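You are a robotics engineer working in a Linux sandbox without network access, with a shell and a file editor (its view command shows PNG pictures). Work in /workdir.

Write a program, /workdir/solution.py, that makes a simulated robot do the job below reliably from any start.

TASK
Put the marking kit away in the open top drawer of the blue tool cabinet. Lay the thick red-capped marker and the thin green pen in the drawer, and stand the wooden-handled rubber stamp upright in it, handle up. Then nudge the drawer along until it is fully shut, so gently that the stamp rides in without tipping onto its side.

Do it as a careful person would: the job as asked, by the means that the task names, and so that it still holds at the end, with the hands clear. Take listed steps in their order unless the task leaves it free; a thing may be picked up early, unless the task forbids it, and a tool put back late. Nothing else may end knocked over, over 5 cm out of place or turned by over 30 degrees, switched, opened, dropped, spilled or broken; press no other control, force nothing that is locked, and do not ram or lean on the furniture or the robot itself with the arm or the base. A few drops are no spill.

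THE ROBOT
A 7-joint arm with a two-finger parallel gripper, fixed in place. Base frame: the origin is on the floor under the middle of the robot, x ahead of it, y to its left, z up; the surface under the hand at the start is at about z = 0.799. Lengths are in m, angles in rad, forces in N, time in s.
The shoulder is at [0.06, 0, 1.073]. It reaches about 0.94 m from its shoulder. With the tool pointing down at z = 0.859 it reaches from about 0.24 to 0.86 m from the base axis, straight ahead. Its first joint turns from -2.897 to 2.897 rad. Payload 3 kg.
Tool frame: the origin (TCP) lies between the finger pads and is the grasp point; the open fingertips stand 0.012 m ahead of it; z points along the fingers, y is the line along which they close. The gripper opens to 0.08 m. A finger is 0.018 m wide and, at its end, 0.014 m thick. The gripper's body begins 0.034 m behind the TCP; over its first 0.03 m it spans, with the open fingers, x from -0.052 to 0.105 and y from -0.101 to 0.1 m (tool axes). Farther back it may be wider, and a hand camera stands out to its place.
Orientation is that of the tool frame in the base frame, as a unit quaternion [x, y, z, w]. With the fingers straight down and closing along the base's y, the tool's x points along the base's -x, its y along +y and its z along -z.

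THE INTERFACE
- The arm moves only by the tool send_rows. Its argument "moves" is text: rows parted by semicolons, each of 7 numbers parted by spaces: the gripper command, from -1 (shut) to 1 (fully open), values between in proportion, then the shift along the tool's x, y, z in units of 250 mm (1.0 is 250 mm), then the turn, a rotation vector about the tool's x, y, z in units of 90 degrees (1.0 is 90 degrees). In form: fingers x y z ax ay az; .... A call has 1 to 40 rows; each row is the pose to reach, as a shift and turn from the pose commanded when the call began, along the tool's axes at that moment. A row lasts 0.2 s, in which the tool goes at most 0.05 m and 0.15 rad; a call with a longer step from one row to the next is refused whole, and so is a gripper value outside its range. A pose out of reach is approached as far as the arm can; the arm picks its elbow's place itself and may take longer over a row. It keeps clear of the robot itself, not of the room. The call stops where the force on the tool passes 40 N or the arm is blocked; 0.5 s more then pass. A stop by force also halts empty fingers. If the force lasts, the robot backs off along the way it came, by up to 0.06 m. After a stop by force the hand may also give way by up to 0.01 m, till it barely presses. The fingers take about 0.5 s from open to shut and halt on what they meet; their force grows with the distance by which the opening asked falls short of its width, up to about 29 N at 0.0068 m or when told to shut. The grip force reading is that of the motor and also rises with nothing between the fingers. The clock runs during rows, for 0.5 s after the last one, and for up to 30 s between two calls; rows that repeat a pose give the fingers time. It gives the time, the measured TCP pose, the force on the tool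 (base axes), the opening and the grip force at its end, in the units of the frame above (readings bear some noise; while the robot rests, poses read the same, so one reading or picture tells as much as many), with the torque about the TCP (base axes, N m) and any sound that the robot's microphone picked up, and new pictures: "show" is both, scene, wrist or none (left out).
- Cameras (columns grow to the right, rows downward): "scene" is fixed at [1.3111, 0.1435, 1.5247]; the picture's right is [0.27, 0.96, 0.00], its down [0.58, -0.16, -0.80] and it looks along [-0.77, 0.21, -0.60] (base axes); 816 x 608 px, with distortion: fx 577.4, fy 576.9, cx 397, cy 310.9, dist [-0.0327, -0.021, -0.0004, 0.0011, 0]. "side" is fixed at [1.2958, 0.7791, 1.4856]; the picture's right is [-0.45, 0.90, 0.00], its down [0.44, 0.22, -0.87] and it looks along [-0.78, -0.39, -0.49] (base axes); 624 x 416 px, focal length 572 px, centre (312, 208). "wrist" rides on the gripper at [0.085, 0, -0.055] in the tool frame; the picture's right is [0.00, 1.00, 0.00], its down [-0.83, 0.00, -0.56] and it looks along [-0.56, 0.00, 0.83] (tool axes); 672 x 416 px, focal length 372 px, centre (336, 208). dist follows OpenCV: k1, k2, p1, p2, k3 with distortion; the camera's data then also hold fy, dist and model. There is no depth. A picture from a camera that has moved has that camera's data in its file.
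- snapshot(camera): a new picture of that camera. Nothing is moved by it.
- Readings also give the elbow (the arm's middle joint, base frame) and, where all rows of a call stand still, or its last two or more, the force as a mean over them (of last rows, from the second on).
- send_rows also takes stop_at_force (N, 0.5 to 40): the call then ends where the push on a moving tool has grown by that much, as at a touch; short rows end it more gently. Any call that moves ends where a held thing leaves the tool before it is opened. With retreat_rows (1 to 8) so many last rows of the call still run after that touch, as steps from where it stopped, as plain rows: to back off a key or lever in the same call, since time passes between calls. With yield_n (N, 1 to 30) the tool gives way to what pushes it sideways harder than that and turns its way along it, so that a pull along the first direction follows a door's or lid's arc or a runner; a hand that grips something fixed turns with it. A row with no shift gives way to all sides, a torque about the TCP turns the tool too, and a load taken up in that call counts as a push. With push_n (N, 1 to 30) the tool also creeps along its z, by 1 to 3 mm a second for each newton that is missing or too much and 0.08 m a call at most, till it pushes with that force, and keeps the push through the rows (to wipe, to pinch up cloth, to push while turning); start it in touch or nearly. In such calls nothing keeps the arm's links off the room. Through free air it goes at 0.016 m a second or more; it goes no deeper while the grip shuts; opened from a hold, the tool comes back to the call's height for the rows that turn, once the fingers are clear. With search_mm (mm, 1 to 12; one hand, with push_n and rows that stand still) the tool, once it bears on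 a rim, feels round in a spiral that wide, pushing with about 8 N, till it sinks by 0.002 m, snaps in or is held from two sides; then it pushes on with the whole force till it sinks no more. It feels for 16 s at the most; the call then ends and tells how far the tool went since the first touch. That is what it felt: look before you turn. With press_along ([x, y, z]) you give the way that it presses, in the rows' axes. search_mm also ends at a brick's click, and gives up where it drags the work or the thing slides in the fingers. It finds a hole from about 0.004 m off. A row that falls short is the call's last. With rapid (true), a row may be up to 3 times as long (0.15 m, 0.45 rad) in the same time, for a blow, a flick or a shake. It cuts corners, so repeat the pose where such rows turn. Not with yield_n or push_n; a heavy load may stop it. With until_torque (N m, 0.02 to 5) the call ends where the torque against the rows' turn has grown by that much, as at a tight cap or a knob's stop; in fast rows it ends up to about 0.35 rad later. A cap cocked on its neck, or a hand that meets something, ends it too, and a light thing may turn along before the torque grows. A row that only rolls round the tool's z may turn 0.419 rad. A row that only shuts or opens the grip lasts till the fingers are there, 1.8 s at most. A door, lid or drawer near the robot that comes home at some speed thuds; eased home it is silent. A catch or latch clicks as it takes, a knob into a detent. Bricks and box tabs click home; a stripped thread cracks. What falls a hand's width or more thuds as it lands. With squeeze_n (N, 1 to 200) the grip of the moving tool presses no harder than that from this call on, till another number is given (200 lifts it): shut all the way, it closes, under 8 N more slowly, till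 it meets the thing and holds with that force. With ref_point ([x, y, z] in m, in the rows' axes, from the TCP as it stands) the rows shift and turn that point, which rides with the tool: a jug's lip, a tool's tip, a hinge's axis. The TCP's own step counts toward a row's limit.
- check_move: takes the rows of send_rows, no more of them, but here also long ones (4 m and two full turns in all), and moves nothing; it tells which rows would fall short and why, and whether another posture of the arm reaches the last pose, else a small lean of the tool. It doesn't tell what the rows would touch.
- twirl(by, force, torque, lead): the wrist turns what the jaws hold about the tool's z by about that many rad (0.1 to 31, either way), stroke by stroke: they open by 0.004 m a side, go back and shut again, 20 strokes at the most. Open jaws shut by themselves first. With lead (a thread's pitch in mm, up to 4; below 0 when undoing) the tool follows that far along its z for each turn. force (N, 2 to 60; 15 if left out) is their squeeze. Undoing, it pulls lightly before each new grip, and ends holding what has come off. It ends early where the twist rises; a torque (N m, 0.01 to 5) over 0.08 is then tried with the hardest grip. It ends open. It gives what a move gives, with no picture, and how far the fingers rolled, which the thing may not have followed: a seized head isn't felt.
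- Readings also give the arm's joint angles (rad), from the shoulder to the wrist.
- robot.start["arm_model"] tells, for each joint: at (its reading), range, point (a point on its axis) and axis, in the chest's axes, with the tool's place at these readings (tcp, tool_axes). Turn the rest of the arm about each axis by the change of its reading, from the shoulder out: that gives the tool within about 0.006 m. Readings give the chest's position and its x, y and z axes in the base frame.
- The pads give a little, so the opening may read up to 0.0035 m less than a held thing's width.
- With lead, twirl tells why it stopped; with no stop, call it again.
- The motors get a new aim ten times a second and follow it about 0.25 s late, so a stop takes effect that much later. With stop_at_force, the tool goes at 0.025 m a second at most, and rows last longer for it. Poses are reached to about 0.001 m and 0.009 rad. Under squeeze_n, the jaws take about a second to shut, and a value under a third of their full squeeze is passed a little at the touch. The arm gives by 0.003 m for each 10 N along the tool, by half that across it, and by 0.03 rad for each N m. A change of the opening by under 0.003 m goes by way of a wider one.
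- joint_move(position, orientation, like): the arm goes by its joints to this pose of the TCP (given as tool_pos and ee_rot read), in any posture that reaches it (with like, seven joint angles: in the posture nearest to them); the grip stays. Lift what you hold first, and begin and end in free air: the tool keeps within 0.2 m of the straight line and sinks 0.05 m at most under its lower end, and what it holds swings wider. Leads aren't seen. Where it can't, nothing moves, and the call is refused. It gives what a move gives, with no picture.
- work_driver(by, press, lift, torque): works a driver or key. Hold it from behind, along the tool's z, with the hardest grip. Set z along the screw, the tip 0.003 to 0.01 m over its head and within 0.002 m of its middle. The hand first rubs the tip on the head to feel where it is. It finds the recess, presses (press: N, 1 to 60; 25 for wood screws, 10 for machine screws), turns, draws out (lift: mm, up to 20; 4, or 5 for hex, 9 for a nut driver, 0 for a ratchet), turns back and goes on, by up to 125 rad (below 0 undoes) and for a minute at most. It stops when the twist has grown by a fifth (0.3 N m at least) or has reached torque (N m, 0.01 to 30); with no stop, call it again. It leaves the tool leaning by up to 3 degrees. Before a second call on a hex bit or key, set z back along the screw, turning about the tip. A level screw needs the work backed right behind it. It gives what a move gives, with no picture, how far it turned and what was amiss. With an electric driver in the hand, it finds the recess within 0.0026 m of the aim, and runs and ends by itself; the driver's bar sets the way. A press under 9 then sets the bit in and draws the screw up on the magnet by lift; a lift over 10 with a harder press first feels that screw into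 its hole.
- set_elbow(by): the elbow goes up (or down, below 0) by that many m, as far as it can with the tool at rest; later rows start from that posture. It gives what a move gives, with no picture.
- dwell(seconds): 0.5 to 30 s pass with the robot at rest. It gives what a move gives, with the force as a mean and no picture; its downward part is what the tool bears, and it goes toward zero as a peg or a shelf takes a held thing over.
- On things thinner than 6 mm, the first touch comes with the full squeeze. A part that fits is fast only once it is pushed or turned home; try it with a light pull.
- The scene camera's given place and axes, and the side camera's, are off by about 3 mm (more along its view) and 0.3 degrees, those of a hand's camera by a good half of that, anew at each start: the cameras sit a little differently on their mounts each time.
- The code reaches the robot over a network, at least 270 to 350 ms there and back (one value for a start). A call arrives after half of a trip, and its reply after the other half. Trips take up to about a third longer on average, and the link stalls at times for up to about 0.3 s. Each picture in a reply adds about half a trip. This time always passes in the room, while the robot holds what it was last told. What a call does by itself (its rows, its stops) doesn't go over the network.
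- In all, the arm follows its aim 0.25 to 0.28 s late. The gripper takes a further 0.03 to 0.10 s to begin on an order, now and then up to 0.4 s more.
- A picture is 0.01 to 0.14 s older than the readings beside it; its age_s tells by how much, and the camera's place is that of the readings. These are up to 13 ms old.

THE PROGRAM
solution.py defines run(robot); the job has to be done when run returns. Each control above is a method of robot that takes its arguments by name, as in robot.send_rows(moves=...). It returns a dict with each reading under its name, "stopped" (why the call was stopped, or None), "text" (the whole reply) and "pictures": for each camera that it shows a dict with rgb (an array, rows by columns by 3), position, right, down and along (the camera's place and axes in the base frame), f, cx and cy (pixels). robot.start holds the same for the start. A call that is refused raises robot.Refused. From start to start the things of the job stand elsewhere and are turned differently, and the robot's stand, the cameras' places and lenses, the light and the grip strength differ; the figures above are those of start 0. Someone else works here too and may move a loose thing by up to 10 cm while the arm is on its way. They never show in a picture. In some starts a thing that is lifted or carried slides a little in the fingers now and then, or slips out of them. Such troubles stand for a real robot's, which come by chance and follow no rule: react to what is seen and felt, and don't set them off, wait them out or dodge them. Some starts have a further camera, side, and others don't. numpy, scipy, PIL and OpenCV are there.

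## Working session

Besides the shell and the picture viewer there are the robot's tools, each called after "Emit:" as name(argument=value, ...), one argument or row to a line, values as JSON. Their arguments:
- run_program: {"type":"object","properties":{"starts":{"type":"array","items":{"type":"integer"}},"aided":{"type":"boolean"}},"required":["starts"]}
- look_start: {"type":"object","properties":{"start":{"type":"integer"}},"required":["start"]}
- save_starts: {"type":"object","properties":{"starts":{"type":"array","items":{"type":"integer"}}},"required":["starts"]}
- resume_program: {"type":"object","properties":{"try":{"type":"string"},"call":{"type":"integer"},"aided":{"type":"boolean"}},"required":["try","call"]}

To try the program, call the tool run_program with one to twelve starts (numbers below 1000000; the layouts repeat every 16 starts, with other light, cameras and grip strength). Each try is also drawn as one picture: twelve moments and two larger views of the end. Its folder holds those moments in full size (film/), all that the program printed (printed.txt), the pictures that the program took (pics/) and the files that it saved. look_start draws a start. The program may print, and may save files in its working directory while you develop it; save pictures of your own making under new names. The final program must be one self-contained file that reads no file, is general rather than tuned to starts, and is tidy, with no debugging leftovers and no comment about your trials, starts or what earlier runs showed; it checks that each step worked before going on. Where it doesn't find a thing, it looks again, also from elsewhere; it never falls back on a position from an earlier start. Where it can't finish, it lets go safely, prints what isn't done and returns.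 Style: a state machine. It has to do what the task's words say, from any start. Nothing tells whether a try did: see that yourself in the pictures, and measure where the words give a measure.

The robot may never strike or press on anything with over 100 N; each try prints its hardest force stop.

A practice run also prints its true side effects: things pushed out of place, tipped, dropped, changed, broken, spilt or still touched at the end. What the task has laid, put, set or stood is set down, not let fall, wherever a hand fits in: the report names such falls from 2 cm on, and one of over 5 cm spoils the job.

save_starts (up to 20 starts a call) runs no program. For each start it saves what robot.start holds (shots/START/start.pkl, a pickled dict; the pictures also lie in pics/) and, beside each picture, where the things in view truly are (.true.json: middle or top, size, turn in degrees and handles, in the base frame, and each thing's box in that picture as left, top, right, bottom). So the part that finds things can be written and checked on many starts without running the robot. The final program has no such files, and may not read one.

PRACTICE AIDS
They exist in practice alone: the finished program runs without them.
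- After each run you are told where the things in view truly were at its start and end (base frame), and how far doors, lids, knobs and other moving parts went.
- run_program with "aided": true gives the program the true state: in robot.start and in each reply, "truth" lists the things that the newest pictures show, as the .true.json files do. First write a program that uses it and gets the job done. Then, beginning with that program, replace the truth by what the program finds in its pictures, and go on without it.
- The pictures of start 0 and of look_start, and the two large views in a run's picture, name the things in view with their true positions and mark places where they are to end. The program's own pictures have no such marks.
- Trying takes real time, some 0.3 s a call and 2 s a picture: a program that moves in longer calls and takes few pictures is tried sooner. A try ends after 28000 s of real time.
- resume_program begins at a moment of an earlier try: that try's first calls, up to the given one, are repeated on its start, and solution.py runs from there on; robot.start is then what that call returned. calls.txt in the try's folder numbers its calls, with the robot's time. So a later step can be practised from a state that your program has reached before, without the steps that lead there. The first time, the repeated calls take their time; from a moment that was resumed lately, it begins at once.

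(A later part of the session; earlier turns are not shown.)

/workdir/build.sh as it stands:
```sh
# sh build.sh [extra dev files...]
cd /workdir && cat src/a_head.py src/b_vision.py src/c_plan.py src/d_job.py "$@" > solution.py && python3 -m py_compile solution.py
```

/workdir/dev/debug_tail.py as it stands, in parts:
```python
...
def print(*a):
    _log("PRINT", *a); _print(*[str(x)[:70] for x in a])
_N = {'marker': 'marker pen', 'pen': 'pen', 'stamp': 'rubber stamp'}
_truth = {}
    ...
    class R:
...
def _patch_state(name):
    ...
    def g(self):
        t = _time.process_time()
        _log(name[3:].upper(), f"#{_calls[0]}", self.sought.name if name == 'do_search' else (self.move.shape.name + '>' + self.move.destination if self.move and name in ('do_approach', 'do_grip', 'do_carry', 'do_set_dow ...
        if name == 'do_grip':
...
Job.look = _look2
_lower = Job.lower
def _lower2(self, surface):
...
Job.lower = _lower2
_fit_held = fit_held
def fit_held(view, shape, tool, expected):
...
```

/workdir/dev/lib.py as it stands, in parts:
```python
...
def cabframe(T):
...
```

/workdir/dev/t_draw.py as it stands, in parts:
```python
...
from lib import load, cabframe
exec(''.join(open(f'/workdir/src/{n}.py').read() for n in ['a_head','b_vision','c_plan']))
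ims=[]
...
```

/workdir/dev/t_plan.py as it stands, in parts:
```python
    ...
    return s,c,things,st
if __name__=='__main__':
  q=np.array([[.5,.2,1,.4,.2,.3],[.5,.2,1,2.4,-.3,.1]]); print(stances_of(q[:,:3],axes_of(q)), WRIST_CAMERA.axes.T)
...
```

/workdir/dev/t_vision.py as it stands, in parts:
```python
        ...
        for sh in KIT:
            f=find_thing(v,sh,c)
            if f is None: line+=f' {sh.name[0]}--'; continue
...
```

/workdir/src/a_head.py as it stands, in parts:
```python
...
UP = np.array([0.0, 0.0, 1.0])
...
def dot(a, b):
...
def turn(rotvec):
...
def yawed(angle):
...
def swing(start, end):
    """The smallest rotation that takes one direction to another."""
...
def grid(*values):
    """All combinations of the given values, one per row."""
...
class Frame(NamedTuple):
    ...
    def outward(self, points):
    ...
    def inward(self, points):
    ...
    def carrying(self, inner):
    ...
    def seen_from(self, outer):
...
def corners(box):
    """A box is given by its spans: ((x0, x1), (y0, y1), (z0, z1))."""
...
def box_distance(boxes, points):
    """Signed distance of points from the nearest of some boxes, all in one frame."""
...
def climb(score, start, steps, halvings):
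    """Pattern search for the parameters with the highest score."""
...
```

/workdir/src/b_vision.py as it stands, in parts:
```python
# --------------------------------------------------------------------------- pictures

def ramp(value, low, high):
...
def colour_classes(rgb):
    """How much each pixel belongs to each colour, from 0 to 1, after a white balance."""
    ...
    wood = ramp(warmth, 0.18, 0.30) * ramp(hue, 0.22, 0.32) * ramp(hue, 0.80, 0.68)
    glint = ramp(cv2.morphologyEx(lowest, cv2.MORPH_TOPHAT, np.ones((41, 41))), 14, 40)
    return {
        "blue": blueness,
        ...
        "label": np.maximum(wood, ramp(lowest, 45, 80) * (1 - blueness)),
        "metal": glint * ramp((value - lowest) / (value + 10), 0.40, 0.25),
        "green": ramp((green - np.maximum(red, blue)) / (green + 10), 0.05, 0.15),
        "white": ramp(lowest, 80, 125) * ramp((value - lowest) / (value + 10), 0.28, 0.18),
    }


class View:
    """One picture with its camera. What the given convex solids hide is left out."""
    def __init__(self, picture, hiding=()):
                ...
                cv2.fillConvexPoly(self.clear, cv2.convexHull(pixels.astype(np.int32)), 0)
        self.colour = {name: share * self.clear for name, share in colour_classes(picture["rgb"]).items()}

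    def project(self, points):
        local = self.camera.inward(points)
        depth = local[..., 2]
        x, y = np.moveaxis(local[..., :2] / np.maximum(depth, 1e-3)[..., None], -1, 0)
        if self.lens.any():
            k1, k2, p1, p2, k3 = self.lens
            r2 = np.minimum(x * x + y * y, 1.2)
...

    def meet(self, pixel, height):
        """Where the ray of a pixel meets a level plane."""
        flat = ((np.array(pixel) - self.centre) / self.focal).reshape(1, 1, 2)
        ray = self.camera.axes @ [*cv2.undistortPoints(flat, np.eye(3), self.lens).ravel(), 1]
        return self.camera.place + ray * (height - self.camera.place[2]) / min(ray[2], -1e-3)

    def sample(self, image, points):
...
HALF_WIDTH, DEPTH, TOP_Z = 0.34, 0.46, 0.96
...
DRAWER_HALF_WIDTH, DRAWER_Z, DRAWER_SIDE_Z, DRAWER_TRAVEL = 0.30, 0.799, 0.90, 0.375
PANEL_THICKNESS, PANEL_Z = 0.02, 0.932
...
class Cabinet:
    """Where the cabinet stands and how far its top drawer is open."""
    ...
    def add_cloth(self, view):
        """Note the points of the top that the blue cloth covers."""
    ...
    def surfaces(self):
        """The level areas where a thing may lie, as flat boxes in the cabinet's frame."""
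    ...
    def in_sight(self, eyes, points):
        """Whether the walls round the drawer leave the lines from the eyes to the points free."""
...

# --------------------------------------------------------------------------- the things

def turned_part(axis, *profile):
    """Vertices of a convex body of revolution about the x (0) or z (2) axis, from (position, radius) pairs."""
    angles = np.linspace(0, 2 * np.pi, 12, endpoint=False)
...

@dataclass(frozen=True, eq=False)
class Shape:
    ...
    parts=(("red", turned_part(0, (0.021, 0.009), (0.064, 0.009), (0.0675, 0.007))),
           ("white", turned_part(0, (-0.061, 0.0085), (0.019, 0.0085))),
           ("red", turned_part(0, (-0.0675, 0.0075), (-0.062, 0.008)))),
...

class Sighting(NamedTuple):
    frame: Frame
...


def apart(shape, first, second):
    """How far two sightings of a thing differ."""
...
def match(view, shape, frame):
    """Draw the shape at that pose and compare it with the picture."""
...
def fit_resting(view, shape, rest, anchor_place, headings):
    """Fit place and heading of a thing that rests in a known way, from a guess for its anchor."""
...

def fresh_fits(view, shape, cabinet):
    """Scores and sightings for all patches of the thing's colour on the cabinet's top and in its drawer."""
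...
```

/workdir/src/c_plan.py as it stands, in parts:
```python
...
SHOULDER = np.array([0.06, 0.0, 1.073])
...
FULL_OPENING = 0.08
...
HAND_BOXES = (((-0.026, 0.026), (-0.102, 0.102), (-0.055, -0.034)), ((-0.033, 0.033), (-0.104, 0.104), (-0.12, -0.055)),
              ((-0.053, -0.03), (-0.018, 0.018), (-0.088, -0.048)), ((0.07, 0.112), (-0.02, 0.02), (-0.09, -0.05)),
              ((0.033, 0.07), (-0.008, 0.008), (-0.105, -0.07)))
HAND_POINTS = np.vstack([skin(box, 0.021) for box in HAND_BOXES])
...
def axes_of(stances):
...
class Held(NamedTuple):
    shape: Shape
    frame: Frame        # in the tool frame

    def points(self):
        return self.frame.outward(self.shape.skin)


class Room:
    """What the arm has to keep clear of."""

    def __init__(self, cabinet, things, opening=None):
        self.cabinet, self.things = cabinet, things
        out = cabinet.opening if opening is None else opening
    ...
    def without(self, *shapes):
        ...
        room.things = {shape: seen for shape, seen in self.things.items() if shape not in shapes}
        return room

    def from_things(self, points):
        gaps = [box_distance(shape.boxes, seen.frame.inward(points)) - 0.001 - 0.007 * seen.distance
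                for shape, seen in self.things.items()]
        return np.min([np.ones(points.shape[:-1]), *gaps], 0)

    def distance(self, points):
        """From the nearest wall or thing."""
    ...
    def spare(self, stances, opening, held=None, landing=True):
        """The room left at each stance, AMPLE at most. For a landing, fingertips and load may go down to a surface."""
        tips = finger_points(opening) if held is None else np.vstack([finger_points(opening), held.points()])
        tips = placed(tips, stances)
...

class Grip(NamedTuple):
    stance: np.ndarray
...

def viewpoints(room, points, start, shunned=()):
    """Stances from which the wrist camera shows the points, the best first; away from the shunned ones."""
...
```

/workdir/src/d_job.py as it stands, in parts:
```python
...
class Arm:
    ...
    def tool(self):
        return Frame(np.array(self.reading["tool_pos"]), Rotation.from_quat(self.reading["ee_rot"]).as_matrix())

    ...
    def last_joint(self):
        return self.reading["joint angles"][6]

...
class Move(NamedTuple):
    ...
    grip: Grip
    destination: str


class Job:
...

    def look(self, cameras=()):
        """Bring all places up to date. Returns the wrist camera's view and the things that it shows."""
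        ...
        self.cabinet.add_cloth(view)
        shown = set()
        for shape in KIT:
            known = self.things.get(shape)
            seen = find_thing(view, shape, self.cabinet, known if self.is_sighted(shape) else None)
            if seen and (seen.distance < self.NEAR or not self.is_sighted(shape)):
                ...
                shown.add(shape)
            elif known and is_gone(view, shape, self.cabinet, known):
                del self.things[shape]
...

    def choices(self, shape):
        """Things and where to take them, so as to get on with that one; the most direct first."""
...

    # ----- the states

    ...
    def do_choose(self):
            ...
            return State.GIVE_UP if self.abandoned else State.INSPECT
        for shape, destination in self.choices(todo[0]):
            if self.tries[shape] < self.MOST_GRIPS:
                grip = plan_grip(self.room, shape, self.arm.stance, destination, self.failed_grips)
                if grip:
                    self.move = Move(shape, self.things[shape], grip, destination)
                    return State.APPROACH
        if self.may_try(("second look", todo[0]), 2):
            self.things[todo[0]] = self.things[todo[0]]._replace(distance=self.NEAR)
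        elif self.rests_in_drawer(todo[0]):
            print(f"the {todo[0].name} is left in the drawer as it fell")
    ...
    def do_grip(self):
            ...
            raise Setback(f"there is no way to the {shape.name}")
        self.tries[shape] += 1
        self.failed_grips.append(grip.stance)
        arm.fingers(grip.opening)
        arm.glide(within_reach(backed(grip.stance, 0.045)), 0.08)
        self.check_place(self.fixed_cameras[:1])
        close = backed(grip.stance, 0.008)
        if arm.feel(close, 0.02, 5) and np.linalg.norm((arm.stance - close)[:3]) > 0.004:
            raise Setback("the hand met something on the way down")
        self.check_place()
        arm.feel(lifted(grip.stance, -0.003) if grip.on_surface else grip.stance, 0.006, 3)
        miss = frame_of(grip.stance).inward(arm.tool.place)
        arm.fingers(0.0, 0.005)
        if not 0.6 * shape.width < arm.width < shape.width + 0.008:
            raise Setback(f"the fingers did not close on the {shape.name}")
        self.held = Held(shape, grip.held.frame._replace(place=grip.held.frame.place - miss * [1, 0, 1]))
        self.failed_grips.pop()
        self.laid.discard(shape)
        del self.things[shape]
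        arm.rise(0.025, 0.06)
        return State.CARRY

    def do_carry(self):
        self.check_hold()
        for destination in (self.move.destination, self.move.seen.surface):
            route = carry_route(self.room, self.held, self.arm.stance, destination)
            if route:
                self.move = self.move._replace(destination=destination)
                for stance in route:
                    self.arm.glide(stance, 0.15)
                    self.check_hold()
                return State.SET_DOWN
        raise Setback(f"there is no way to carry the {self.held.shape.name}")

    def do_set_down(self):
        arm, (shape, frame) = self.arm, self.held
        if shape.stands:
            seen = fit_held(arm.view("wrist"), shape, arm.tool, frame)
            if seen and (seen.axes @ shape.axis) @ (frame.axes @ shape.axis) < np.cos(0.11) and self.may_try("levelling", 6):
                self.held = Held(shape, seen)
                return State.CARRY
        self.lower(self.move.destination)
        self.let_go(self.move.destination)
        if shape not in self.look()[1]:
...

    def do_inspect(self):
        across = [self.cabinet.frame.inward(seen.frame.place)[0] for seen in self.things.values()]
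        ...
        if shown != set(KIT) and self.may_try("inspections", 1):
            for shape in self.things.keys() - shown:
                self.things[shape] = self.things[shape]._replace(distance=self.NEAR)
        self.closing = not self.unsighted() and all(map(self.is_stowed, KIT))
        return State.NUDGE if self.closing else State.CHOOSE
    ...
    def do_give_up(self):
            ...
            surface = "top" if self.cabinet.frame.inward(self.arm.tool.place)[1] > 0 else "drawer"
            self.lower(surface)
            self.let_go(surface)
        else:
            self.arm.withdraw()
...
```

View /workdir/dev/o.jpg

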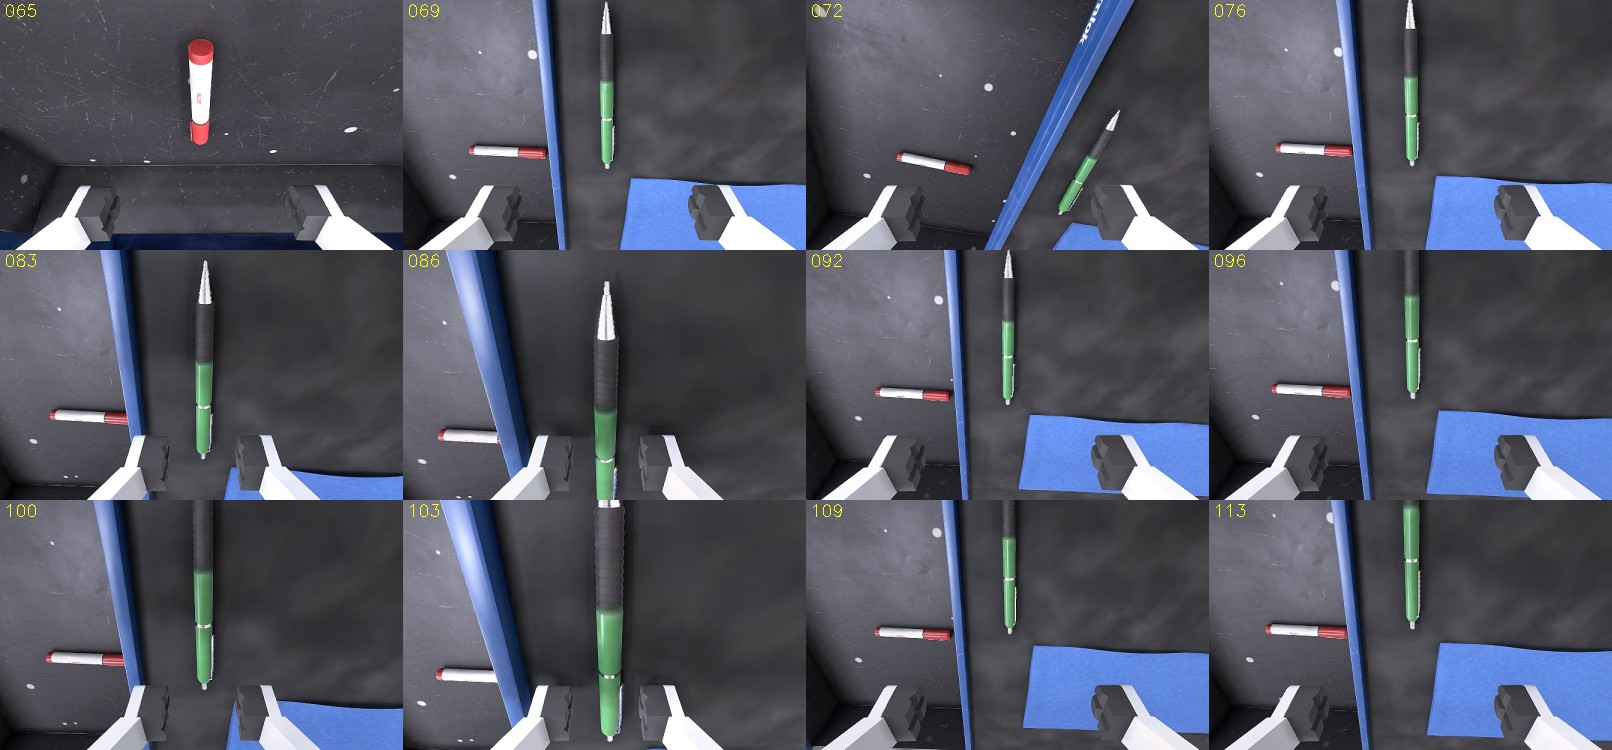

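```bash
cd /workdir && python3 - <<'EOF'
p='src/b_vision.py'; s=open(p).read()
s=s.replace('''    glint = ramp(cv2.morphologyEx(lowest, cv2.MORPH_TOPHAT, np.ones((41, 41))), 14, 40)
''','''    white = ramp(lowest, 80, 125) * ramp((value - lowest) / (value + 10), 0.28, 0.18)
    narrow, broad = (cv2.morphologyEx(lowest, cv2.MORPH_TOPHAT, np.ones((size, size))) for size in (41, 121))
''')
s=s.replace('''        "metal": glint * ramp((value - lowest) / (value + 10), 0.40, 0.25),
''','''        "metal": ramp(narrow, 14, 40) * ramp((value - lowest) / (value + 10), 0.40, 0.25),
''')
s=s.replace('''        "white": ramp(lowest, 80, 125) * ramp((value - lowest) / (value + 10), 0.28, 0.18),
''','''        "white": white,
        "barrel": white * ramp(broad, 25, 55),
''')
s=s.replace('''("white", turned_part(0, (-0.061, 0.0085), (0.019, 0.0085)))''','''("barrel", turned_part(0, (-0.061, 0.0085), (0.019, 0.0085)))''')
s=s.replace('''        self.colour = {name: share * self.clear for name, share in colour_classes(picture["rgb"]).items()}
''','''        self.colour = {name: share * self.clear for name, share in colour_classes(picture["rgb"]).items()}

    def limited_to(self, mask):
        view = copy.copy(self)
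        view.clear = self.clear * mask
        view.colour = {name: share * mask for name, share in self.colour.items()}
        return view
''')
s=s.replace('''    def meet(self, pixel, height):
        """Where the ray of a pixel meets a level plane."""
        flat = ((np.array(pixel) - self.centre) / self.focal).reshape(1, 1, 2)
        ray = self.camera.axes @ [*cv2.undistortPoints(flat, np.eye(3), self.lens).ravel(), 1]
        return self.camera.place + ray * (height - self.camera.place[2]) / min(ray[2], -1e-3)
''','''    def meet(self, pixels, height):
        """Where the rays of pixels meet a level plane."""
        flat = cv2.undistortPoints(((pixels - self.centre) / self.focal).reshape(-1, 1, 2), np.eye(3), self.lens)
        rays = np.insert(flat.reshape(pixels.shape), 2, 1.0, axis=-1) @ self.camera.axes.T
        return self.camera.place + rays * (height - self.camera.place[2]) / np.minimum(rays[..., 2:], -1e-3)
''')
s=s.replace('''

# --------------------------------------------------------------------------- the things
''','''
    def surface_views(self, view):
        """For each surface, the picture without what stands between it and the camera."""
        pixels = np.stack(np.meshgrid(*(np.arange(1.5, size, 4) for size in view.size)), -1)
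        low, high = np.transpose(self.surfaces()["drawer"])
        inside = np.clip(self.frame.inward(view.meet(pixels, DRAWER_Z + 0.01)), low + 0.01, high + [-0.01, 0, 0.01])
        free = self.in_sight(view.camera.place, self.frame.outward(inside)).astype(np.float32)
        return {"top": view, "drawer": view.limited_to(cv2.resize(free, tuple(view.size), interpolation=cv2.INTER_NEAREST))}


# --------------------------------------------------------------------------- the things
''')
i=s.index('@dataclass(frozen=True, eq=False)'); j=s.index('class Sighting(NamedTuple):')
s=s[:i]+'''class Hold(NamedTuple):
    point: tuple
    along: tuple        # the fingers close across this direction
    width: float


@dataclass(frozen=True, eq=False)
class Shape:
    name: str
    parts: tuple        # (colour, vertices of a convex part); the first has the colour that is searched for
    boxes: tuple        # what has to be kept clear of
    anchor: tuple       # the middle of what has the first colour
    rests: tuple        # (rotation vector, height of the origin) for each way of resting; the first is the wanted one
    holds: tuple        # where it can be gripped; a thing is stood upright by the first
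    stands: bool = False

    @functools.cached_property
    def skin(self):
        return np.vstack([skin(box, 0.012) for box in self.boxes])


MARKER = Shape(
    "marker",
    parts=(("red", turned_part(0, (0.021, 0.009), (0.064, 0.009), (0.0675, 0.007))),
           ("barrel", turned_part(0, (-0.061, 0.0085), (0.019, 0.0085))),
           ("red", turned_part(0, (-0.0675, 0.0075), (-0.062, 0.008)))),
    boxes=(((-0.0675, 0.0675), (-0.009, 0.009), (-0.009, 0.009)),),
    anchor=(0.044, 0, 0),
    rests=(((0, 0, 0), 0.009),),
    holds=tuple(Hold((x, 0, 0), (1, 0, 0), 0.017) for x in (0.003, -0.01, -0.022, -0.034, -0.046, 0.033, 0.045)))
PEN = Shape(
    "pen",
    parts=(("green", turned_part(0, (-0.063, 0.0048), (0.021, 0.0048))),
           ("metal", turned_part(0, (0.054, 0.0038), (0.069, 0.001))),
           ("metal", turned_part(0, (-0.071, 0.002), (-0.065, 0.002)))),
    boxes=(((-0.071, 0.071), (-0.005, 0.005), (-0.005, 0.005)),),
    anchor=(-0.021, 0, 0),
    rests=(((0, 0, 0), 0.005),),
    holds=tuple(Hold((x, 0, 0), (1, 0, 0), 0.01) for x in (0, 0.01, 0.022, 0.034, 0.042, -0.012, -0.024, -0.036, -0.048)))
STAMP = Shape(
    "stamp",
    parts=(("wood", corners(((-0.0305, 0.0305), (-0.0148, 0.0148), (-0.06, -0.043)))),
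           ("wood", turned_part(2, (-0.043, 0.0085), (-0.016, 0.007))),
           ("wood", turned_part(2, (-0.016, 0.007), (-0.004, 0.0128), (0.005, 0.0128), (0.014, 0.009))),
           *(("label", corners(((-0.023, 0.023), (side, side), (-0.058, -0.046)))) for side in (0.0149, -0.0149))),
    boxes=(((-0.031, 0.031), (-0.015, 0.015), (-0.064, -0.043)), ((-0.009, 0.009), (-0.009, 0.009), (-0.043, -0.012)),
           ((-0.013, 0.013), (-0.013, 0.013), (-0.012, 0.014))),
    anchor=(0, 0, -0.033),
    rests=(((0, 0, 0), 0.064), ((np.radians(92), 0, 0), 0.0135), ((0, np.radians(113), 0), 0.0135)),
    holds=(Hold((0, 0, 0), (0, 0, 1), 0.026), Hold((0, 0, -0.025), (0, 0, 1), 0.016),
           *(Hold((x, 0, -0.0535), (1, 0, 0), 0.021) for x in (0.023, -0.023))),
    stands=True)
KIT = (MARKER, PEN, STAMP)


'''+s[j:]
i=s.index('def fresh_fits(')
s=s[:i]+'''class Fit(NamedTuple):
    score: float
    quality: float
    seen: Sighting


def fresh_fits(view, shape, cabinet, surface):
    """Fit the thing to every patch of its colour on that surface."""
    area = cabinet.surfaces()[surface]
    mask = cv2.morphologyEx((view.colour[shape.parts[0][0]] > 0.5).astype(np.uint8), cv2.MORPH_CLOSE, np.ones((7, 7)))
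    count, labels, stats, middles = cv2.connectedComponentsWithStats(mask)
    cut_off = set(labels[cv2.erode(view.clear, np.ones((7, 7)), borderValue=0) == 0])
    blobs = [index for index in range(1, count) if stats[index, cv2.CC_STAT_AREA] >= 12]
    half_turn = np.radians(np.arange(0, 180, 10))

    def is_on_surface(point):
        return box_distance([area], [*cabinet.frame.inward(point)[:2], area[2][0]])[0] < 0.01

    for blob, (rest, (rotvec, height)) in itertools.product(blobs, enumerate(shape.rests)):
        anchor = view.meet(middles[blob], area[2][0] + height + (turn(rotvec) @ shape.anchor)[2])
        distance = np.linalg.norm(anchor - view.camera.place)
        size = stats[blob, cv2.CC_STAT_AREA] * (distance / view.focal[0]) ** 2
        # A part of the upright stamp can look like a fallen one, so that takes a whole and good view.
        fallen = rest > 0
        if size < 1.2e-4 or not is_on_surface(anchor) or (fallen and blob in cut_off):
            continue
        for headings in (half_turn, half_turn + np.pi)[:1 if shape.stands and not fallen else 2]:
            frame = fit_resting(view, shape, rest, anchor, headings)
            found = match(view, shape, frame)
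            doubtful = fallen or found.visible < 0.9
            if (found.quality > (0.77 if doubtful else 0.6) and found.visible > (0.95 if fallen else 0.55)
                    and is_on_surface(frame.place)):
                yield Fit(found.score * (0.95 if fallen else 1.0), found.quality, Sighting(frame, surface, rest, distance))


def follow_up_fits(view, shape, known):
    """Fit the thing where it was, if it shows there. A partial view only confirms the old sighting."""
    level = known.frame.axes @ turn(shape.rests[known.rest][0]).T
    anchor = known.frame.outward(shape.anchor)
    frame = fit_resting(view, shape, known.rest, anchor, [np.arctan2(level[1, 0], level[0, 0])])
    found = match(view, shape, frame)
    seen = known._replace(frame=frame, distance=np.linalg.norm(anchor - view.camera.place))
    if found.quality > 0.7 and found.visible > 0.3 and apart(shape, seen, known) < 0.012:
        whole = found.visible > 0.85
        yield Fit(found.score * (1.04 if whole else 1.15), found.quality, seen if whole else known)


def is_gone(views, shape, known):
    """Whether the picture shows the thing's old place, and that it isn't there."""
    found = match(views[known.surface], shape, known.frame)
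    return found.visible > 0.5 and found.quality < 0.3


def find_thing(views, shape, cabinet, known=None):
    """The best sighting of a thing in a picture, given as the views of the surfaces. None if it isn't seen well."""
    fits = [fit for surface, view in views.items() for fit in fresh_fits(view, shape, cabinet, surface)]
    if known:
        if not is_gone(views, shape, known):
            fits = [fit for fit in fits if fit.quality > 0.82]
        fits += follow_up_fits(views[known.surface], shape, known)
    return max(fits, key=lambda fit: fit.score).seen if fits else None


def fit_held(view, shape, tool, expected):
    """How the stamp hangs between the fingers, in the tool frame. None if it isn't seen well."""
    def posed(pitch, roll, spin, x, z):
        return Frame(expected.place + [x, 0, z], turn([roll, pitch, 0]) @ expected.axes @ yawed(spin))

    def score(guess):
        return match(view, shape, tool.carrying(posed(*guess))).score

    fits = [climb(score, (pitch, 0, 0, 0, 0), (0.08, 0.06, 0.15, 0.004, 0.003), 2) for pitch in (0, -0.4, 0.4)]
    frame = posed(*max(fits, key=lambda fit: fit[1])[0])
    found = match(view, shape, tool.carrying(frame))
    return frame if found.quality > 0.8 and found.visible > 0.3 else None
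'''
open(p,'w').write(s)

p='src/c_plan.py'; s=open(p).read()
s=s.replace('''    frame: Frame        # in the tool frame

    def points(self):
        return self.frame.outward(self.shape.skin)
''','''    frame: Frame        # in the tool frame
    width: float        # between the fingers

    @property
    def points(self):
        return self.frame.outward(self.shape.skin)

    @property
    def release_opening(self):
        return self.width + (0.03 if self.shape.stands else 0.018)
''')
s=s.replace('held.points()','held.points')
s=s.replace('''        return room

    def from_things''','''        return room

    def including(self, shape, seen):
        room = self.without(shape)
        room.things[shape] = seen
        return room

    def from_things''')
i=s.index('class Grip(NamedTuple):'); j=s.index('def viewpoints(')
s=s[:i]+'''class Destination(NamedTuple):
    surface: str
    rest: int
    spots: np.ndarray   # x, y and the turn away from the drawer's travel, in the cabinet's frame
    costs: np.ndarray


def spots_on(cabinet, surface, margin):
    (left, right), (front, back), _ = cabinet.surfaces()[surface]
    back = back if surface == "top" else 0.0
    return grid(np.arange(left + 0.06, right - 0.05, 0.03), np.arange(front + margin, back - 0.06, 0.03),
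                np.radians(np.arange(0, 360, 15)))


def in_drawer(room, shape):
    """The stamp goes in the middle, the rods beside it. Lengthwise to the travel, none rolls or tips easily."""
    spots = spots_on(room.cabinet, "drawer", 0.08)
    x, y, skew = spots.T
    aside = 4 * np.abs(x) if shape.stands else 8 * np.maximum(0.15 - np.abs(x), 0)
    middle = (PANEL_THICKNESS - room.cabinet.opening) / 2
    return Destination("drawer", 0, spots, aside + 2 * np.abs(y - middle) + 0.6 * np.abs(np.sin(skew)))


def on_top(room, shape):
    """Out of the way of the other things."""
    spots = spots_on(room.cabinet, "top", 0.05)
    free = room.without(shape).from_things(room.cabinet.frame.outward(spots * [1, 1, 0] + TOP_Z * UP))
    return Destination("top", 0, spots, 30 * np.maximum(0.16 - free, 0) + 3 * np.abs(spots[:, 1] - DEPTH / 3))


def for_standing_up(room, shape, start):
    """Places in the drawer from which the fallen stamp, lying as it does, could be stood up."""
    cabinet, rest = room.cabinet, room.things[shape].rest
    rotvec, height = shape.rests[rest]
    places = grid([0, -0.08, 0.08], [(PANEL_THICKNESS - cabinet.opening) / 2], np.radians([0, 180, 45, 135, 225, 315]))

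    def is_handy(spot):
        frame = Frame(np.array([*spot[:2], DRAWER_Z + height]), yawed(np.pi / 2 + spot[2]) @ turn(rotvec))
        then = room.including(shape, Sighting(cabinet.frame.carrying(frame), "drawer", rest, 1.5))
        return any(plan_grip(then, shape, start, destination(then, shape)) for destination in (in_drawer, on_top))

    spots = np.reshape(list(itertools.islice(filter(is_handy, places), 4)), (-1, 3))
    return Destination("drawer", rest, spots, 0.3 * np.arange(len(spots)))


class Grip(NamedTuple):
    stance: np.ndarray
    opening: float
    held: Held
    on_surface: bool    # whether the fingertips go right down


def grip_options(shape, rest, wanted_rest):
    """Rows of: which hold, the heading away from its direction, roll, pitch, skew, and the play of each finger."""
    if shape.stands and rest == 0:
        return grid([0], np.radians(np.arange(0, 360, 10)), [0], np.radians(np.arange(-50, 61, 5)), [0], [0.02, 0.012])
    if rest != wanted_rest:
        return grid([0], [0, np.pi], [0], np.radians(np.arange(-60, 61, 5)), [0, -0.25, 0.25], [0.014, 0.007])
    roll = 7 * shape.holds[0].width
    return grid(range(len(shape.holds)), [0, np.pi], [0, -roll, roll], np.radians(np.linspace(-25, 50, 10)),
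                [0, -0.3, 0.3, -0.55, 0.55, -0.8, 0.8], [0.011, 0.006])


def grips(room, shape, start, wanted_rest, shunned):
    """Ways to grip a thing, the best first."""
    seen = room.things[shape]
    floor = room.cabinet.surfaces()[seen.surface][2][0]
    which, heading, roll, pitch, skew, play = grip_options(shape, seen.rest, wanted_rest).T
    point, along, width = (np.array(values)[which.astype(int)] for values in zip(*shape.holds))
    along = along @ seen.frame.axes.T
    along[along[:, 2] > 0.99] = seen.frame.axes[:, 0]
    opening = np.minimum(2 * play + (width + 0.018 * np.abs(np.sin(skew))) / np.cos(skew), FULL_OPENING)
    spots = seen.frame.outward(point)
    axes = axes_of(np.column_stack([spots, np.arctan2(along[:, 1], along[:, 0]) + heading + skew, roll, pitch]))
    tip = np.column_stack([np.full(len(axes), 0.009), opening / 2 + 0.014, np.full(len(axes), 0.012)])
    room_below = (spots[:, 2] - floor - TIP_GAP - dot(np.abs(axes[:, 2]), tip)) / -axes[:, 2, 2]
    stances = stances_of(spots + np.minimum(room_below, KNOB_DEPTH)[:, None] * axes[..., 2], axes)

    up_later = seen.frame.axes @ turn(shape.rests[wanted_rest][0])[2]
    lean_now, lean_later = (np.arccos(np.clip(-axes[..., 2] @ up, -1, 1)) for up in (UP, up_later))
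    costs = (8 * np.linalg.norm(point, axis=1) + 0.6 * (lean_now ** 2 + lean_later ** 2) + 0.6 * (roll != 0)
             + 2 * np.abs(skew) + 0.3 * (play < play.max()) + 0.15 * np.abs(np.sin(heading))
             + 0.7 * np.minimum(pitch, 0) ** 2 + effort(stances) + travel(stances, start) + likeness(stances, shunned, 0.015))
    costs[(lean_later > 1.6) | (np.abs(along[:, 2]) > 0.6)] = np.inf
    others, own = room.without(shape), seen.frame.outward(shape.skin)

    def surcharge(chosen):
        local = (own - stances[chosen, None, :3]) @ axes[chosen]
        spare, cloth, astride = np.empty((3, len(chosen)))
        for gap in np.unique(opening[chosen]):
            same = opening[chosen] == gap
            group = stances[chosen[same]]
            spare[same] = np.minimum(others.spare(group, gap), others.spare(backed(group, 0.02), gap))
            cloth[same] = room.from_cloth(placed(finger_points(gap), group)).min(1)
            astride[same] = box_distance(finger_boxes(gap), local[same]).min(1)
        palm = box_distance(HAND_BOXES, local).min(1)
        # The closing fingers turn a thing that lies askew into line with them.
        swung = (own - spots[chosen, None]) @ yawed(-skew[chosen]) + spots[chosen, None]
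        blocked = (astride < 0.002) | ((skew[chosen] != 0) & (others.distance(swung).min(1) < 0.002))
        return crowding(np.minimum(spare, 2 * palm - 0.006)) + np.where(blocked, np.inf, 3 * (cloth < 0.007))

    for index in cheapest(costs, surcharge, 25):
        gripped = Frame(spots[index], yawed(skew[index])).carrying(Frame(seen.frame.place - spots[index], seen.frame.axes))
        held = Held(shape, gripped.seen_from(frame_of(stances[index])), width[index])
        yield Grip(stances[index], opening[index], held, room_below[index] <= KNOB_DEPTH)


def levelled(tool_axes, held, rest):
    """The tool's axes, turned as little as brings the held thing into that way of resting."""
    return swing(tool_axes @ held.frame.axes @ turn(held.shape.rests[rest][0])[2], UP) @ tool_axes


def landing_height(axes, held, floor, rest):
    """The TCP's height at which the held thing or a fingertip touches the floor."""
    resting = floor + held.shape.rests[rest][1] - axes[..., 2, :] @ held.frame.place
    tips = (axes[..., 2, :] @ finger_points(held.release_opening).T).min(-1)
    return np.maximum(resting, floor - tips)


def landings(room, held, start, destination):
    """Stances that set the held thing down, well apart from other things; the best first."""
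    cabinet, (surface, rest, spots, costs) = room.cabinet, destination
    if not len(spots):
        return
    floor = cabinet.surfaces()[surface][2][0]
    tool_axes = levelled(axes_of(start), held, rest)
    length = tool_axes @ held.frame.axes @ turn(held.shape.rests[rest][0])[0]
    axes = yawed(cabinet.stand[2] + np.pi / 2 + spots[:, 2] - np.arctan2(length[1], length[0])) @ tool_axes
    places = cabinet.frame.outward(spots) - axes @ held.frame.place
    places[:, 2] = landing_height(axes, held, floor, rest)
    stances = stances_of(places, axes)
    if room.height(placed(HAND_POINTS, stances[:1]) * UP + cabinet.frame.outward([0, 0, 0])).min() < -1:
        return

    def surcharge(chosen):
        load = placed(held.points, stances[chosen])
        clear = np.minimum(room.distance(load), room.from_cloth(load)).min(1)
        spare = np.minimum(*(room.spare(backed(stances[chosen], by), held.release_opening) for by in (0.0, 0.05)))
        return 2 * crowding(np.minimum(spare, (clear - 0.015) / 2.5))

    for index in cheapest(costs + effort(stances) + 2 * travel(stances, start), surcharge, 12):
        yield stances[index]


def carry_route(room, held, start, destination):
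    """The way to just above the best landing that can be reached. None if there is none."""
    routes = (room.route(start, lifted(landing, 0.02), held.width, held) for landing in landings(room, held, start, destination))
    return next(filter(None, routes), None)


def plan_grip(room, shape, start, destination, shunned=()):
    """The best grip that can be reached and from which the thing can be taken to the destination, or None."""
    for grip in grips(room, shape, start, destination.rest, shunned):
        if (room.route(start, backed(grip.stance, HOVER), FULL_OPENING)
                and carry_route(room.without(shape), grip.held, lifted(grip.stance, 0.025), destination)):
            return grip
    return None


'''+s[j:]
s=s.replace('''    if room.height(placed(HAND_POINTS, stances[:1]) * UP + cabinet.frame.outward([0, 0, 0])).min() < -1:
        return
''','''    if placed(HAND_POINTS, stances[:1])[..., 2].min() < floor:
        return
''')
open(p,'w').write(s)

p='src/d_job.py'; s=open(p).read()
s=s.replace('''    destination: str
''','''    destination: Destination
''')
s=s.replace('''        shown = set()
        for shape in KIT:
            known = self.things.get(shape)
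            seen = find_thing(view, shape,''','''        views, shown = self.cabinet.surface_views(view), set()
        for shape in KIT:
            known = self.things.get(shape)
            seen = find_thing(views, shape,''')
s=s.replace('is_gone(view, shape, self.cabinet, known)','is_gone(views, shape, known)')
s=s.replace('''        for shape in KIT:
            seen, known = find_thing(view, shape, self.cabinet), self.things.get(shape)
            if seen is None or match(view, shape, seen.frame).visible < 0.85:''','''        views = self.cabinet.surface_views(view)
        for shape in KIT:
            seen, known = find_thing(views, shape, self.cabinet), self.things.get(shape)
            if seen is None or match(views[seen.surface], shape, seen.frame).visible < 0.85:''')
i=s.index('    def choices(self, shape):'); j=s.index('    # ----- the states')
s=s[:i]+'''    def destinations(self, room, shape, out_of_the_way=False):
        """Where a thing may be taken next, the most direct way first."""
        seen = room.things[shape]
        if out_of_the_way and seen.surface == "top":
            yield on_top(room, shape)
        yield in_drawer(room, shape)
        if seen.rest > 0:
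            yield on_top(room, shape)
            if next(grips(room, shape, self.arm.stance, seen.rest, ()), None):
                yield for_standing_up(room, shape, self.arm.stance)

    def plan(self, room, shape, out_of_the_way=False):
        if self.tries[shape] < self.MOST_GRIPS:
            for destination in self.destinations(room, shape, out_of_the_way):
                grip = plan_grip(room, shape, self.arm.stance, destination, self.failed_grips)
                if grip:
                    return Move(shape, room.things[shape], grip, destination)
        return None

    def moves(self, shape):
        """Plans for a thing, and then for what is in its way; None for each that can't be made."""
        room = self.room
        yield self.plan(room, shape)
        others = [other for other in room.things if other is not shape]
        for blockers in (*([other] for other in others), others):
            if self.plan(room.without(*blockers), shape):
                for other in blockers:
                    yield self.plan(room, other, out_of_the_way=True)

    def check_places(self, cameras=()):
        """Make sure that the things near the hand are still where they were."""
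        before = dict(self.things)
        self.look(cameras)
        for shape, known in before.items():
            now = self.things.get(shape)
            near = any(np.linalg.norm(seen.frame.place - self.arm.tool.place) < 0.25 for seen in (known, now) if seen)
            if near and (now is None or apart(shape, now, known) > 0.012):
                raise Setback(f"the {shape.name} is not where it was")

    def is_holding(self):
        return self.held is not None and self.arm.opening == 0 and self.arm.width > 0.4 * self.held.width

    def check_hold(self):
        if not self.is_holding():
            raise Setback(f"the {self.held.shape.name} is no longer in the fingers")

    def set_down(self, surface, rest):
        """Lower the held thing till it is felt to touch, and let it go."""
        arm, held, floor = self.arm, self.held, self.cabinet.surfaces()[surface][2][0]
        height = landing_height(arm.tool.axes, held, floor, rest)
        for force in (3, 6):
            arm.feel(lifted(arm.stance, height - 0.015 - arm.stance[2]), 0.006, force)
            self.check_hold()
            if arm.stance[2] < height + 0.006:
                break
        place = np.append(arm.tool.outward(held.frame.place)[:2], floor + held.shape.rests[rest][1])
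        self.things[held.shape] = Sighting(Frame(place, levelled(arm.tool.axes, held, rest) @ held.frame.axes), surface, rest, 0.3)
        if (surface, rest) == ("drawer", 0):
            self.laid.add(held.shape)
        arm.fingers(held.release_opening, 0.004)
        self.held = None
        arm.withdraw()

'''+s[j:]
s=s.replace('''        for shape, destination in self.choices(todo[0]):
            if self.tries[shape] < self.MOST_GRIPS:
                grip = plan_grip(self.room, shape, self.arm.stance, destination, self.failed_grips)
                if grip:
                    self.move = Move(shape, self.things[shape], grip, destination)
                    return State.APPROACH
''','''        move = next(filter(None, self.moves(todo[0])), None)
        if move:
            self.move = move
            return State.APPROACH
''')
i=s.index('        self.tries[shape] += 1\n'); j=s.index('    def do_inspect(self):')
s=s[:i]+'''        arm.fingers(grip.opening)
        arm.glide(within_reach(backed(grip.stance, 0.045)), 0.08)
        self.check_places(self.fixed_cameras[:1])
        self.tries[shape] += 1
        close = backed(grip.stance, 0.008)
        if arm.feel(close, 0.02, 5) and np.linalg.norm((arm.stance - close)[:3]) > 0.004:
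            self.failed_grips.append(grip.stance)
            raise Setback("the hand met something on the way down")
        self.check_places()
        arm.feel(lifted(grip.stance, -0.003) if grip.on_surface else grip.stance, 0.006, 3)
        miss = frame_of(grip.stance).inward(arm.tool.place)
        arm.fingers(0.0, 0.005)
        if not 0.6 * grip.held.width < arm.width < grip.held.width + 0.008:
            self.failed_grips.append(grip.stance)
            raise Setback(f"the fingers did not close on the {shape.name}")
        self.held = grip.held._replace(frame=Frame(grip.held.frame.place - miss * [1, 0, 1], grip.held.frame.axes))
        self.laid.discard(shape)
        del self.things[shape]
        arm.rise(0.025, 0.06)
        return State.CARRY

    def do_carry(self):
        self.check_hold()
        room, shape = self.room, self.held.shape
        for destination in (self.move.destination, on_top(room, shape)):
            route = carry_route(room, self.held, self.arm.stance, destination)
            if route:
                self.move = self.move._replace(destination=destination)
                for stance in route:
                    self.arm.glide(stance, 0.15)
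                    self.check_hold()
                return State.SET_DOWN
        raise Setback(f"there is no way to carry the {shape.name}")

    def do_set_down(self):
        arm, (shape, frame, _), (surface, rest, *_) = self.arm, self.held, self.move.destination
        if shape.stands and rest == 0:
            seen = fit_held(arm.view("wrist"), shape, arm.tool, frame)
            if seen and seen.axes[:, 2] @ frame.axes[:, 2] < np.cos(0.13) and self.may_try("levelling", 8):
                self.held = self.held._replace(frame=seen)
                return State.CARRY
        self.set_down(surface, rest)
        if shape not in self.look()[1]:
            self.doubt(shape)
        return State.CHOOSE

'''+s[j:]
s=s.replace('''    def look(self, cameras=()):''','''    def doubt(self, shape):
        """Take what is known of a thing as a mere hint, so that it is looked at anew."""
        if shape in self.things:
            self.things[shape] = self.things[shape]._replace(distance=self.NEAR)

    def look(self, cameras=()):''')
s=s.replace('''            self.things[todo[0]] = self.things[todo[0]]._replace(distance=self.NEAR)
''','''            self.doubt(todo[0])
''')
s=s.replace('''            for shape in self.things.keys() - shown:
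                self.things[shape] = self.things[shape]._replace(distance=self.NEAR)
''','''            for shape in set(KIT) - shown:
                self.doubt(shape)
''')
s=s.replace('''            self.lower(surface)
            self.let_go(surface)
''','''            self.set_down(surface, self.move.seen.rest)
''')
open(p,'w').write(s)

p='dev/debug_tail.py'; s=open(p).read()
s=s.replace("self.move.destination if","self.move.destination.surface + str(self.move.destination.rest) if")
i=s.index('_lower = Job.lower'); j=s.index('_fit_held = fit_held')
s=s[:i]+s[j:]
open(p,'w').write(s)
for p in ('dev/t_vision.py',):
    s=open(p).read().replace('find_thing(v,sh,c)','find_thing(c.surface_views(v),sh,c)'); open(p,'w').write(s)
EOF
cat > dev/mc.py <<'EOF'
# usage: mc.py MODE seed count   (MODE: plain|moved|fallen|fallen2|fallentop|rodfall)
import sys,time,types; sys.path.insert(0,'/workdir/dev')
from lib import load, cabframe
exec(''.join(open(f'/workdir/src/{n}.py').read() for n in ['a_head','b_vision','c_plan','d_job']))
np.set_printoptions(precision=2,suppress=True,linewidth=200)
N={'marker':'marker pen','pen':'pen','stamp':'rubber stamp'}
@functools.lru_cache(None)
def layout(i):
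    s,T=load(i); o,R=cabframe(T); o=o+R@[0,.139,0]
    c=Cabinet(o[0],o[1],np.arctan2(R[1,0],R[0,0])); c.opening=.36
    c.add_cloth(View(s['pictures']['scene']))
    things={sh:Sighting(Frame(np.array([*T[N[sh.name]]['centre'][:2],TOP_Z+sh.rests[0][1]]),yawed(np.radians(T[N[sh.name]]['yaw']))),'top',0,0.25) for sh in KIT}
    st=stances_of(np.array(s['tool_pos']),Rotation.from_quat(s['ee_rot']).as_matrix(),s['joint angles'][6])
    return c,things,st
def job_for(i):
    c,things,st=layout(i)
    j=Job(types.SimpleNamespace(start={'pictures':{}})); j.cabinet=c; j.things=dict(things); j.arm=types.SimpleNamespace(stance=st); return j
def valid(j,sh,seen,m=0.001):
    r=j.room.without(sh); r.walls=r.walls[:-1]; P=seen.frame.outward(sh.skin)
    a=j.cabinet.surfaces()[seen.surface]; L=j.cabinet.frame.inward(P)
    inside=(L[:,0]>a[0][0]).all() and (L[:,0]<a[0][1]).all() and (L[:,1]>a[1][0]).all() and (L[:,1]<a[1][1]).all()
    return inside and r.distance(P).min()>m-0.002 and r.from_cloth(P).min()>0.008
def play(j,upto=KIT):
    trace=[]
    for _ in range(8):
        todo=[s for s in upto if not j.is_stowed(s)]
        if not todo: return True,trace
        mv=next(filter(None,j.moves(todo[0])),None)
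        if mv is None: return False,trace+['FAIL '+todo[0].name]
        g=mv.grip; r=carry_route(j.room.without(mv.shape),g.held,lifted(g.stance,.025),mv.destination); l=r[-1]-[0,0,.02,0,0,0]
        fr=frame_of(l).carrying(g.held.frame); d=mv.destination
        j.things[mv.shape]=Sighting(fr,d.surface,d.rest,.25); j.laid.discard(mv.shape)
        if (d.surface,d.rest)==('drawer',0): j.laid.add(mv.shape)
        j.arm.stance=lifted(backed(l,.045),.06)
        trace.append(f"{mv.shape.name[0]}>{d.surface[0]}{d.rest}({np.degrees(g.stance[5]):.0f},{np.degrees(l[5]):.0f} @{j.cabinet.frame.inward(fr.place)[:2]} h{r[0][2]:.2f})")
    return False,trace+['LOOP']
def scenario(mode,k):
    rng=np.random.default_rng(k); i=k%16; j=job_for(i); sh=None
    if mode=='moved':
        sh=KIT[rng.integers(3)]; base=j.things[sh]
        while True:
            a=rng.uniform(0,6.283); d=rng.uniform(.04,.1)
            seen=base._replace(frame=Frame(base.frame.place+[d*np.cos(a),d*np.sin(a),0],yawed(rng.normal(0,.1))@base.frame.axes))
            if valid(j,sh,seen,0.003): break
    elif mode!='plain':
        sh=STAMP if mode!='rodfall' else KIT[rng.integers(2)]
        play(j,KIT[:KIT.index(sh)]); rest={'fallen':1,'fallen2':2,'fallentop':1,'rodfall':0,'stands':0}[mode]; surf='top' if mode=='fallentop' else 'drawer'
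        while True:
            p=[rng.uniform(-.3,.3),rng.uniform(-.34,.03),DRAWER_Z] if surf=='drawer' else [rng.uniform(-.33,0),rng.uniform(0,.4),TOP_Z]
            seen=Sighting(Frame(j.cabinet.frame.outward(p)+sh.rests[rest][1]*UP,yawed(rng.uniform(0,6.283))@turn(sh.rests[rest][0])),surf,rest,.25)
            if valid(j,sh,seen): break
    if sh: j.things[sh]=seen
    return j,sh
if __name__=='__main__':
    mode,seed,count=sys.argv[1],int(sys.argv[2]),int(sys.argv[3]); good=0; verbose=len(sys.argv)>4
    for k in range(seed,seed+count):
        j,sh=scenario(mode,k); info=''
        if sh:
            f=j.things[sh].frame; v=j.cabinet.frame.axes.T@f.axes[:,2 if j.things[sh].rest else 0]
            info=f"{sh.name} {j.cabinet.frame.inward(f.place)[:2]} dir {np.degrees(np.arctan2(v[1],v[0])):.0f} r{np.linalg.norm(f.place[:2]-SHOULDER[:2]):.2f}"
        t=time.time(); ok,tr=play(j); good+=ok
        if verbose or not ok: print(k,info,' '.join(tr),f'{time.time()-t:.0f}s',flush=True)
    print(mode,good,'of',count)
EOF
sh build.sh dev/debug_tail.py; export OMP_NUM_THREADS=1; (python3 dev/mc.py plain 0 16 v > /tmp/a.txt 2>&1 &  timeout 560 python3 dev/mc.py fallen 0 24 v > /tmp/b.txt 2>&1; wait); cat /tmp/a.txt /tmp/b.txt
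```

```text
0  m>d0(-17,-17 @[ 0.15 -0.14] h1.13) p>d0(0,0 @[-0.15 -0.14] h1.03) s>d0(0,0 @[ 0.   -0.17] h1.06) 1s
1  m>d0(-17,-17 @[ 0.18 -0.14] h1.17) p>d0(0,0 @[-0.15 -0.14] h1.01) s>d0(0,0 @[-0.   -0.17] h1.06) 1s
2  m>d0(0,0 @[ 0.15 -0.17] h1.10) p>d0(0,0 @[ 0.06 -0.14] h1.01) s>d0(-35,-35 @[-0.03 -0.14] h1.06) 1s
3  m>d0(8,8 @[-0.15 -0.17] h1.01) p>d0(0,0 @[ 0.15 -0.17] h1.06) s>d0(0,0 @[ 0.   -0.17] h1.06) 1s
4  m>d0(0,0 @[ 0.15 -0.17] h1.13) p>d0(0,0 @[ 0.06 -0.17] h1.01) s>d0(0,0 @[-0.03 -0.17] h1.06) 1s
5  m>d0(17,17 @[-0.15 -0.17] h1.10) p>d0(-17,-17 @[ 0.12 -0.14] h1.10) s>d0(0,0 @[ 0.   -0.17] h1.06) 1s
6  m>d0(0,0 @[ 0.15 -0.17] h1.01) p>d0(-17,-17 @[-0.18 -0.17] h1.01) s>d0(40,40 @[ 0.   -0.17] h1.06) 1s
7  m>d0(25,25 @[ 0.15 -0.2 ] h1.01) p>d0(0,0 @[-0.15 -0.14] h1.01) s>d0(-30,-30 @[-0.   -0.17] h1.06) 1s
8  m>d0(0,0 @[ 0.15 -0.17] h1.03) p>d0(0,0 @[ 0.06 -0.17] h1.01) s>d0(-20,-20 @[-0.03 -0.17] h1.06) 1s
9  m>d0(-8,-8 @[ 0.15 -0.14] h1.13) p>d0(0,0 @[-0.15 -0.14] h1.01) s>d0(50,50 @[-0.   -0.17] h1.13) 1s
10  m>d0(0,0 @[ 0.15 -0.17] h1.04) p>d0(0,0 @[-0.15 -0.14] h1.01) s>d0(-20,-20 @[-0.   -0.17] h1.06) 1s
11  m>d0(0,0 @[ 0.15 -0.17] h1.01) p>d0(0,0 @[-0.15 -0.14] h1.01) s>d0(-30,-30 @[-0.   -0.17] h1.06) 0s
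12  m>d0(0,0 @[ 0.15 -0.17] h1.13) p>d0(0,0 @[-0.15 -0.14] h1.01) s>d0(-15,-15 @[-0.   -0.17] h1.17) 1s
13  m>d0(0,0 @[ 0.15 -0.17] h1.10) p>d0(0,0 @[-0.15 -0.14] h1.01) s>d0(-20,-20 @[-0.   -0.17] h1.13) 1s
14  s>t0(-15,-15 @[-0.25  0.17] h1.05) m>d0(-25,-25 @[-0.15 -0.11] h1.04) p>d0(0,0 @[ 0.15 -0.17] h1.01) s>d0(0,0 @[-0.   -0.17] h1.06) 1s
15  m>d0(0,0 @[ 0.15 -0.17] h1.10) p>d0(-8,-8 @[-0.15 -0.17] h1.01) s>d0(45,45 @[ 0.   -0.23] h1.06) 1s
plain 16 of 16
0 stamp [ 0.08 -0.24] dir -75 r0.61 s>d1(8,8 @[ 0.   -0.17] h1.00) s>d0(-10,82 @[-0.09 -0.11] h1.00) 4s
1 stamp [ 0.2  -0.19] dir -162 r0.77 s>d1(-8,-8 @[ 0.   -0.17] h1.00) s>d0(40,-52 @[ 0.   -0.17] h1.00) 3s
2 stamp [-0.14 -0.23] dir -157 r0.32 s>d1(25,25 @[ 0.   -0.17] h1.00) s>d0(-15,77 @[-0.15 -0.2 ] h1.00) 4s
3 stamp [-0.25 -0.25] dir -162 r0.37 s>d1(0,0 @[-0.   -0.17] h1.00) s>d0(40,-52 @[ 0.   -0.17] h1.00) 5s
4 stamp [ 0.27 -0.15] dir -54 r0.75 s>d1(-8,-8 @[ 0.   -0.17] h1.00) s>d0(-15,77 @[-0.15 -0.17] h1.00) 4s
5 stamp [ 0.18 -0.04] dir 141 r0.78 s>d1(-17,-17 @[ 0.   -0.17] h1.00) s>d0(-10,82 @[-0.09 -0.17] h1.00) 5s
6 stamp [ 0.02 -0.21] dir 43 r0.53 s>d0(40,-52 @[ 0.   -0.17] h1.00) 0s
7 stamp [-0.16 -0.23] dir -46 r0.39 s>d1(-17,-17 @[-0.   -0.17] h1.00) s>d1(8,8 @[ 0.   -0.17] h0.84) s>d0(40,-52 @[-0.06 -0.17] h1.00) 8s
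8 stamp [-0.04 -0.2 ] dir -51 r0.44 s>d0(-15,77 @[-0.15 -0.17] h1.00) 0s
9 stamp [ 0.22 -0.23] dir 127 r0.62 s>d1(33,33 @[ 0.   -0.17] h1.00) s>d0(40,-52 @[ 0.   -0.17] h1.00) 4s
10 stamp [-0.21 -0.15] dir -41 r0.42 s>d0(-25,67 @[-0.06 -0.17] h1.00) 0s
11 stamp [ 0.1  -0.24] dir 5 r0.58 s>d1(17,17 @[-0.   -0.17] h0.84) s>d0(40,-52 @[ 0.   -0.17] h1.00) 4s
12 stamp [-0.19 -0.21] dir 38 r0.39 s>d0(-20,72 @[-0.06 -0.17] h1.00) 0s
13 stamp [-0.14 -0.31] dir -19 r0.41 s>d1(42,42 @[ 0.   -0.17] h1.00) s>d0(-10,82 @[-0.09 -0.11] h1.00) 5s
14 stamp [ 0.2  -0.21] dir 163 r0.79 s>d0(-20,72 @[-0.21 -0.2 ] h1.00) 0s
15 stamp [ 0.12 -0.04] dir 34 r0.77 s>d1(-8,-8 @[ 0.   -0.17] h0.84) s>d0(40,-52 @[ 0.   -0.17] h1.00) 3s
16 stamp [ 0.04 -0.18] dir -56 r0.59 s>d0(-15,77 @[-0.06 -0.2 ] h1.00) 0s
17 stamp [ 0.21 -0.28] dir -159 r0.76 FAIL stamp 3s
18 stamp [-0.06 -0.07] dir 11 r0.50 s>d1(-17,-17 @[ 0.   -0.17] h1.00) s>d0(-15,77 @[-0.15 -0.2 ] h1.00) 4s
19 stamp [-0.26 -0.23] dir 169 r0.39 s>d1(-8,-8 @[ 0.   -0.17] h1.00) s>d0(40,-52 @[ 0.   -0.17] h1.00) 3s
20 stamp [-0.13 -0.17] dir -1 r0.37 s>d0(40,-52 @[ 0.   -0.17] h1.00) 0s
21 stamp [ 0.17 -0.12] dir -149 r0.71 s>d0(-15,77 @[-0.06 -0.17] h1.00) 0s
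22 stamp [-0.08 -0.27] dir -58 r0.41 s>d1(-17,-17 @[ 0.   -0.17] h0.84) s>t0(-5,87 @[-0.25  0.14] h1.06) s>d0(0,0 @[-0.   -0.17] h1.06) 6s
23 stamp [-0.23 -0.1 ] dir -53 r0.43 s>d1(42,42 @[ 0.   -0.17] h1.00) s>d0(40,-52 @[-0.06 -0.17] h1.00) 5s
fallen 23 of 24
```

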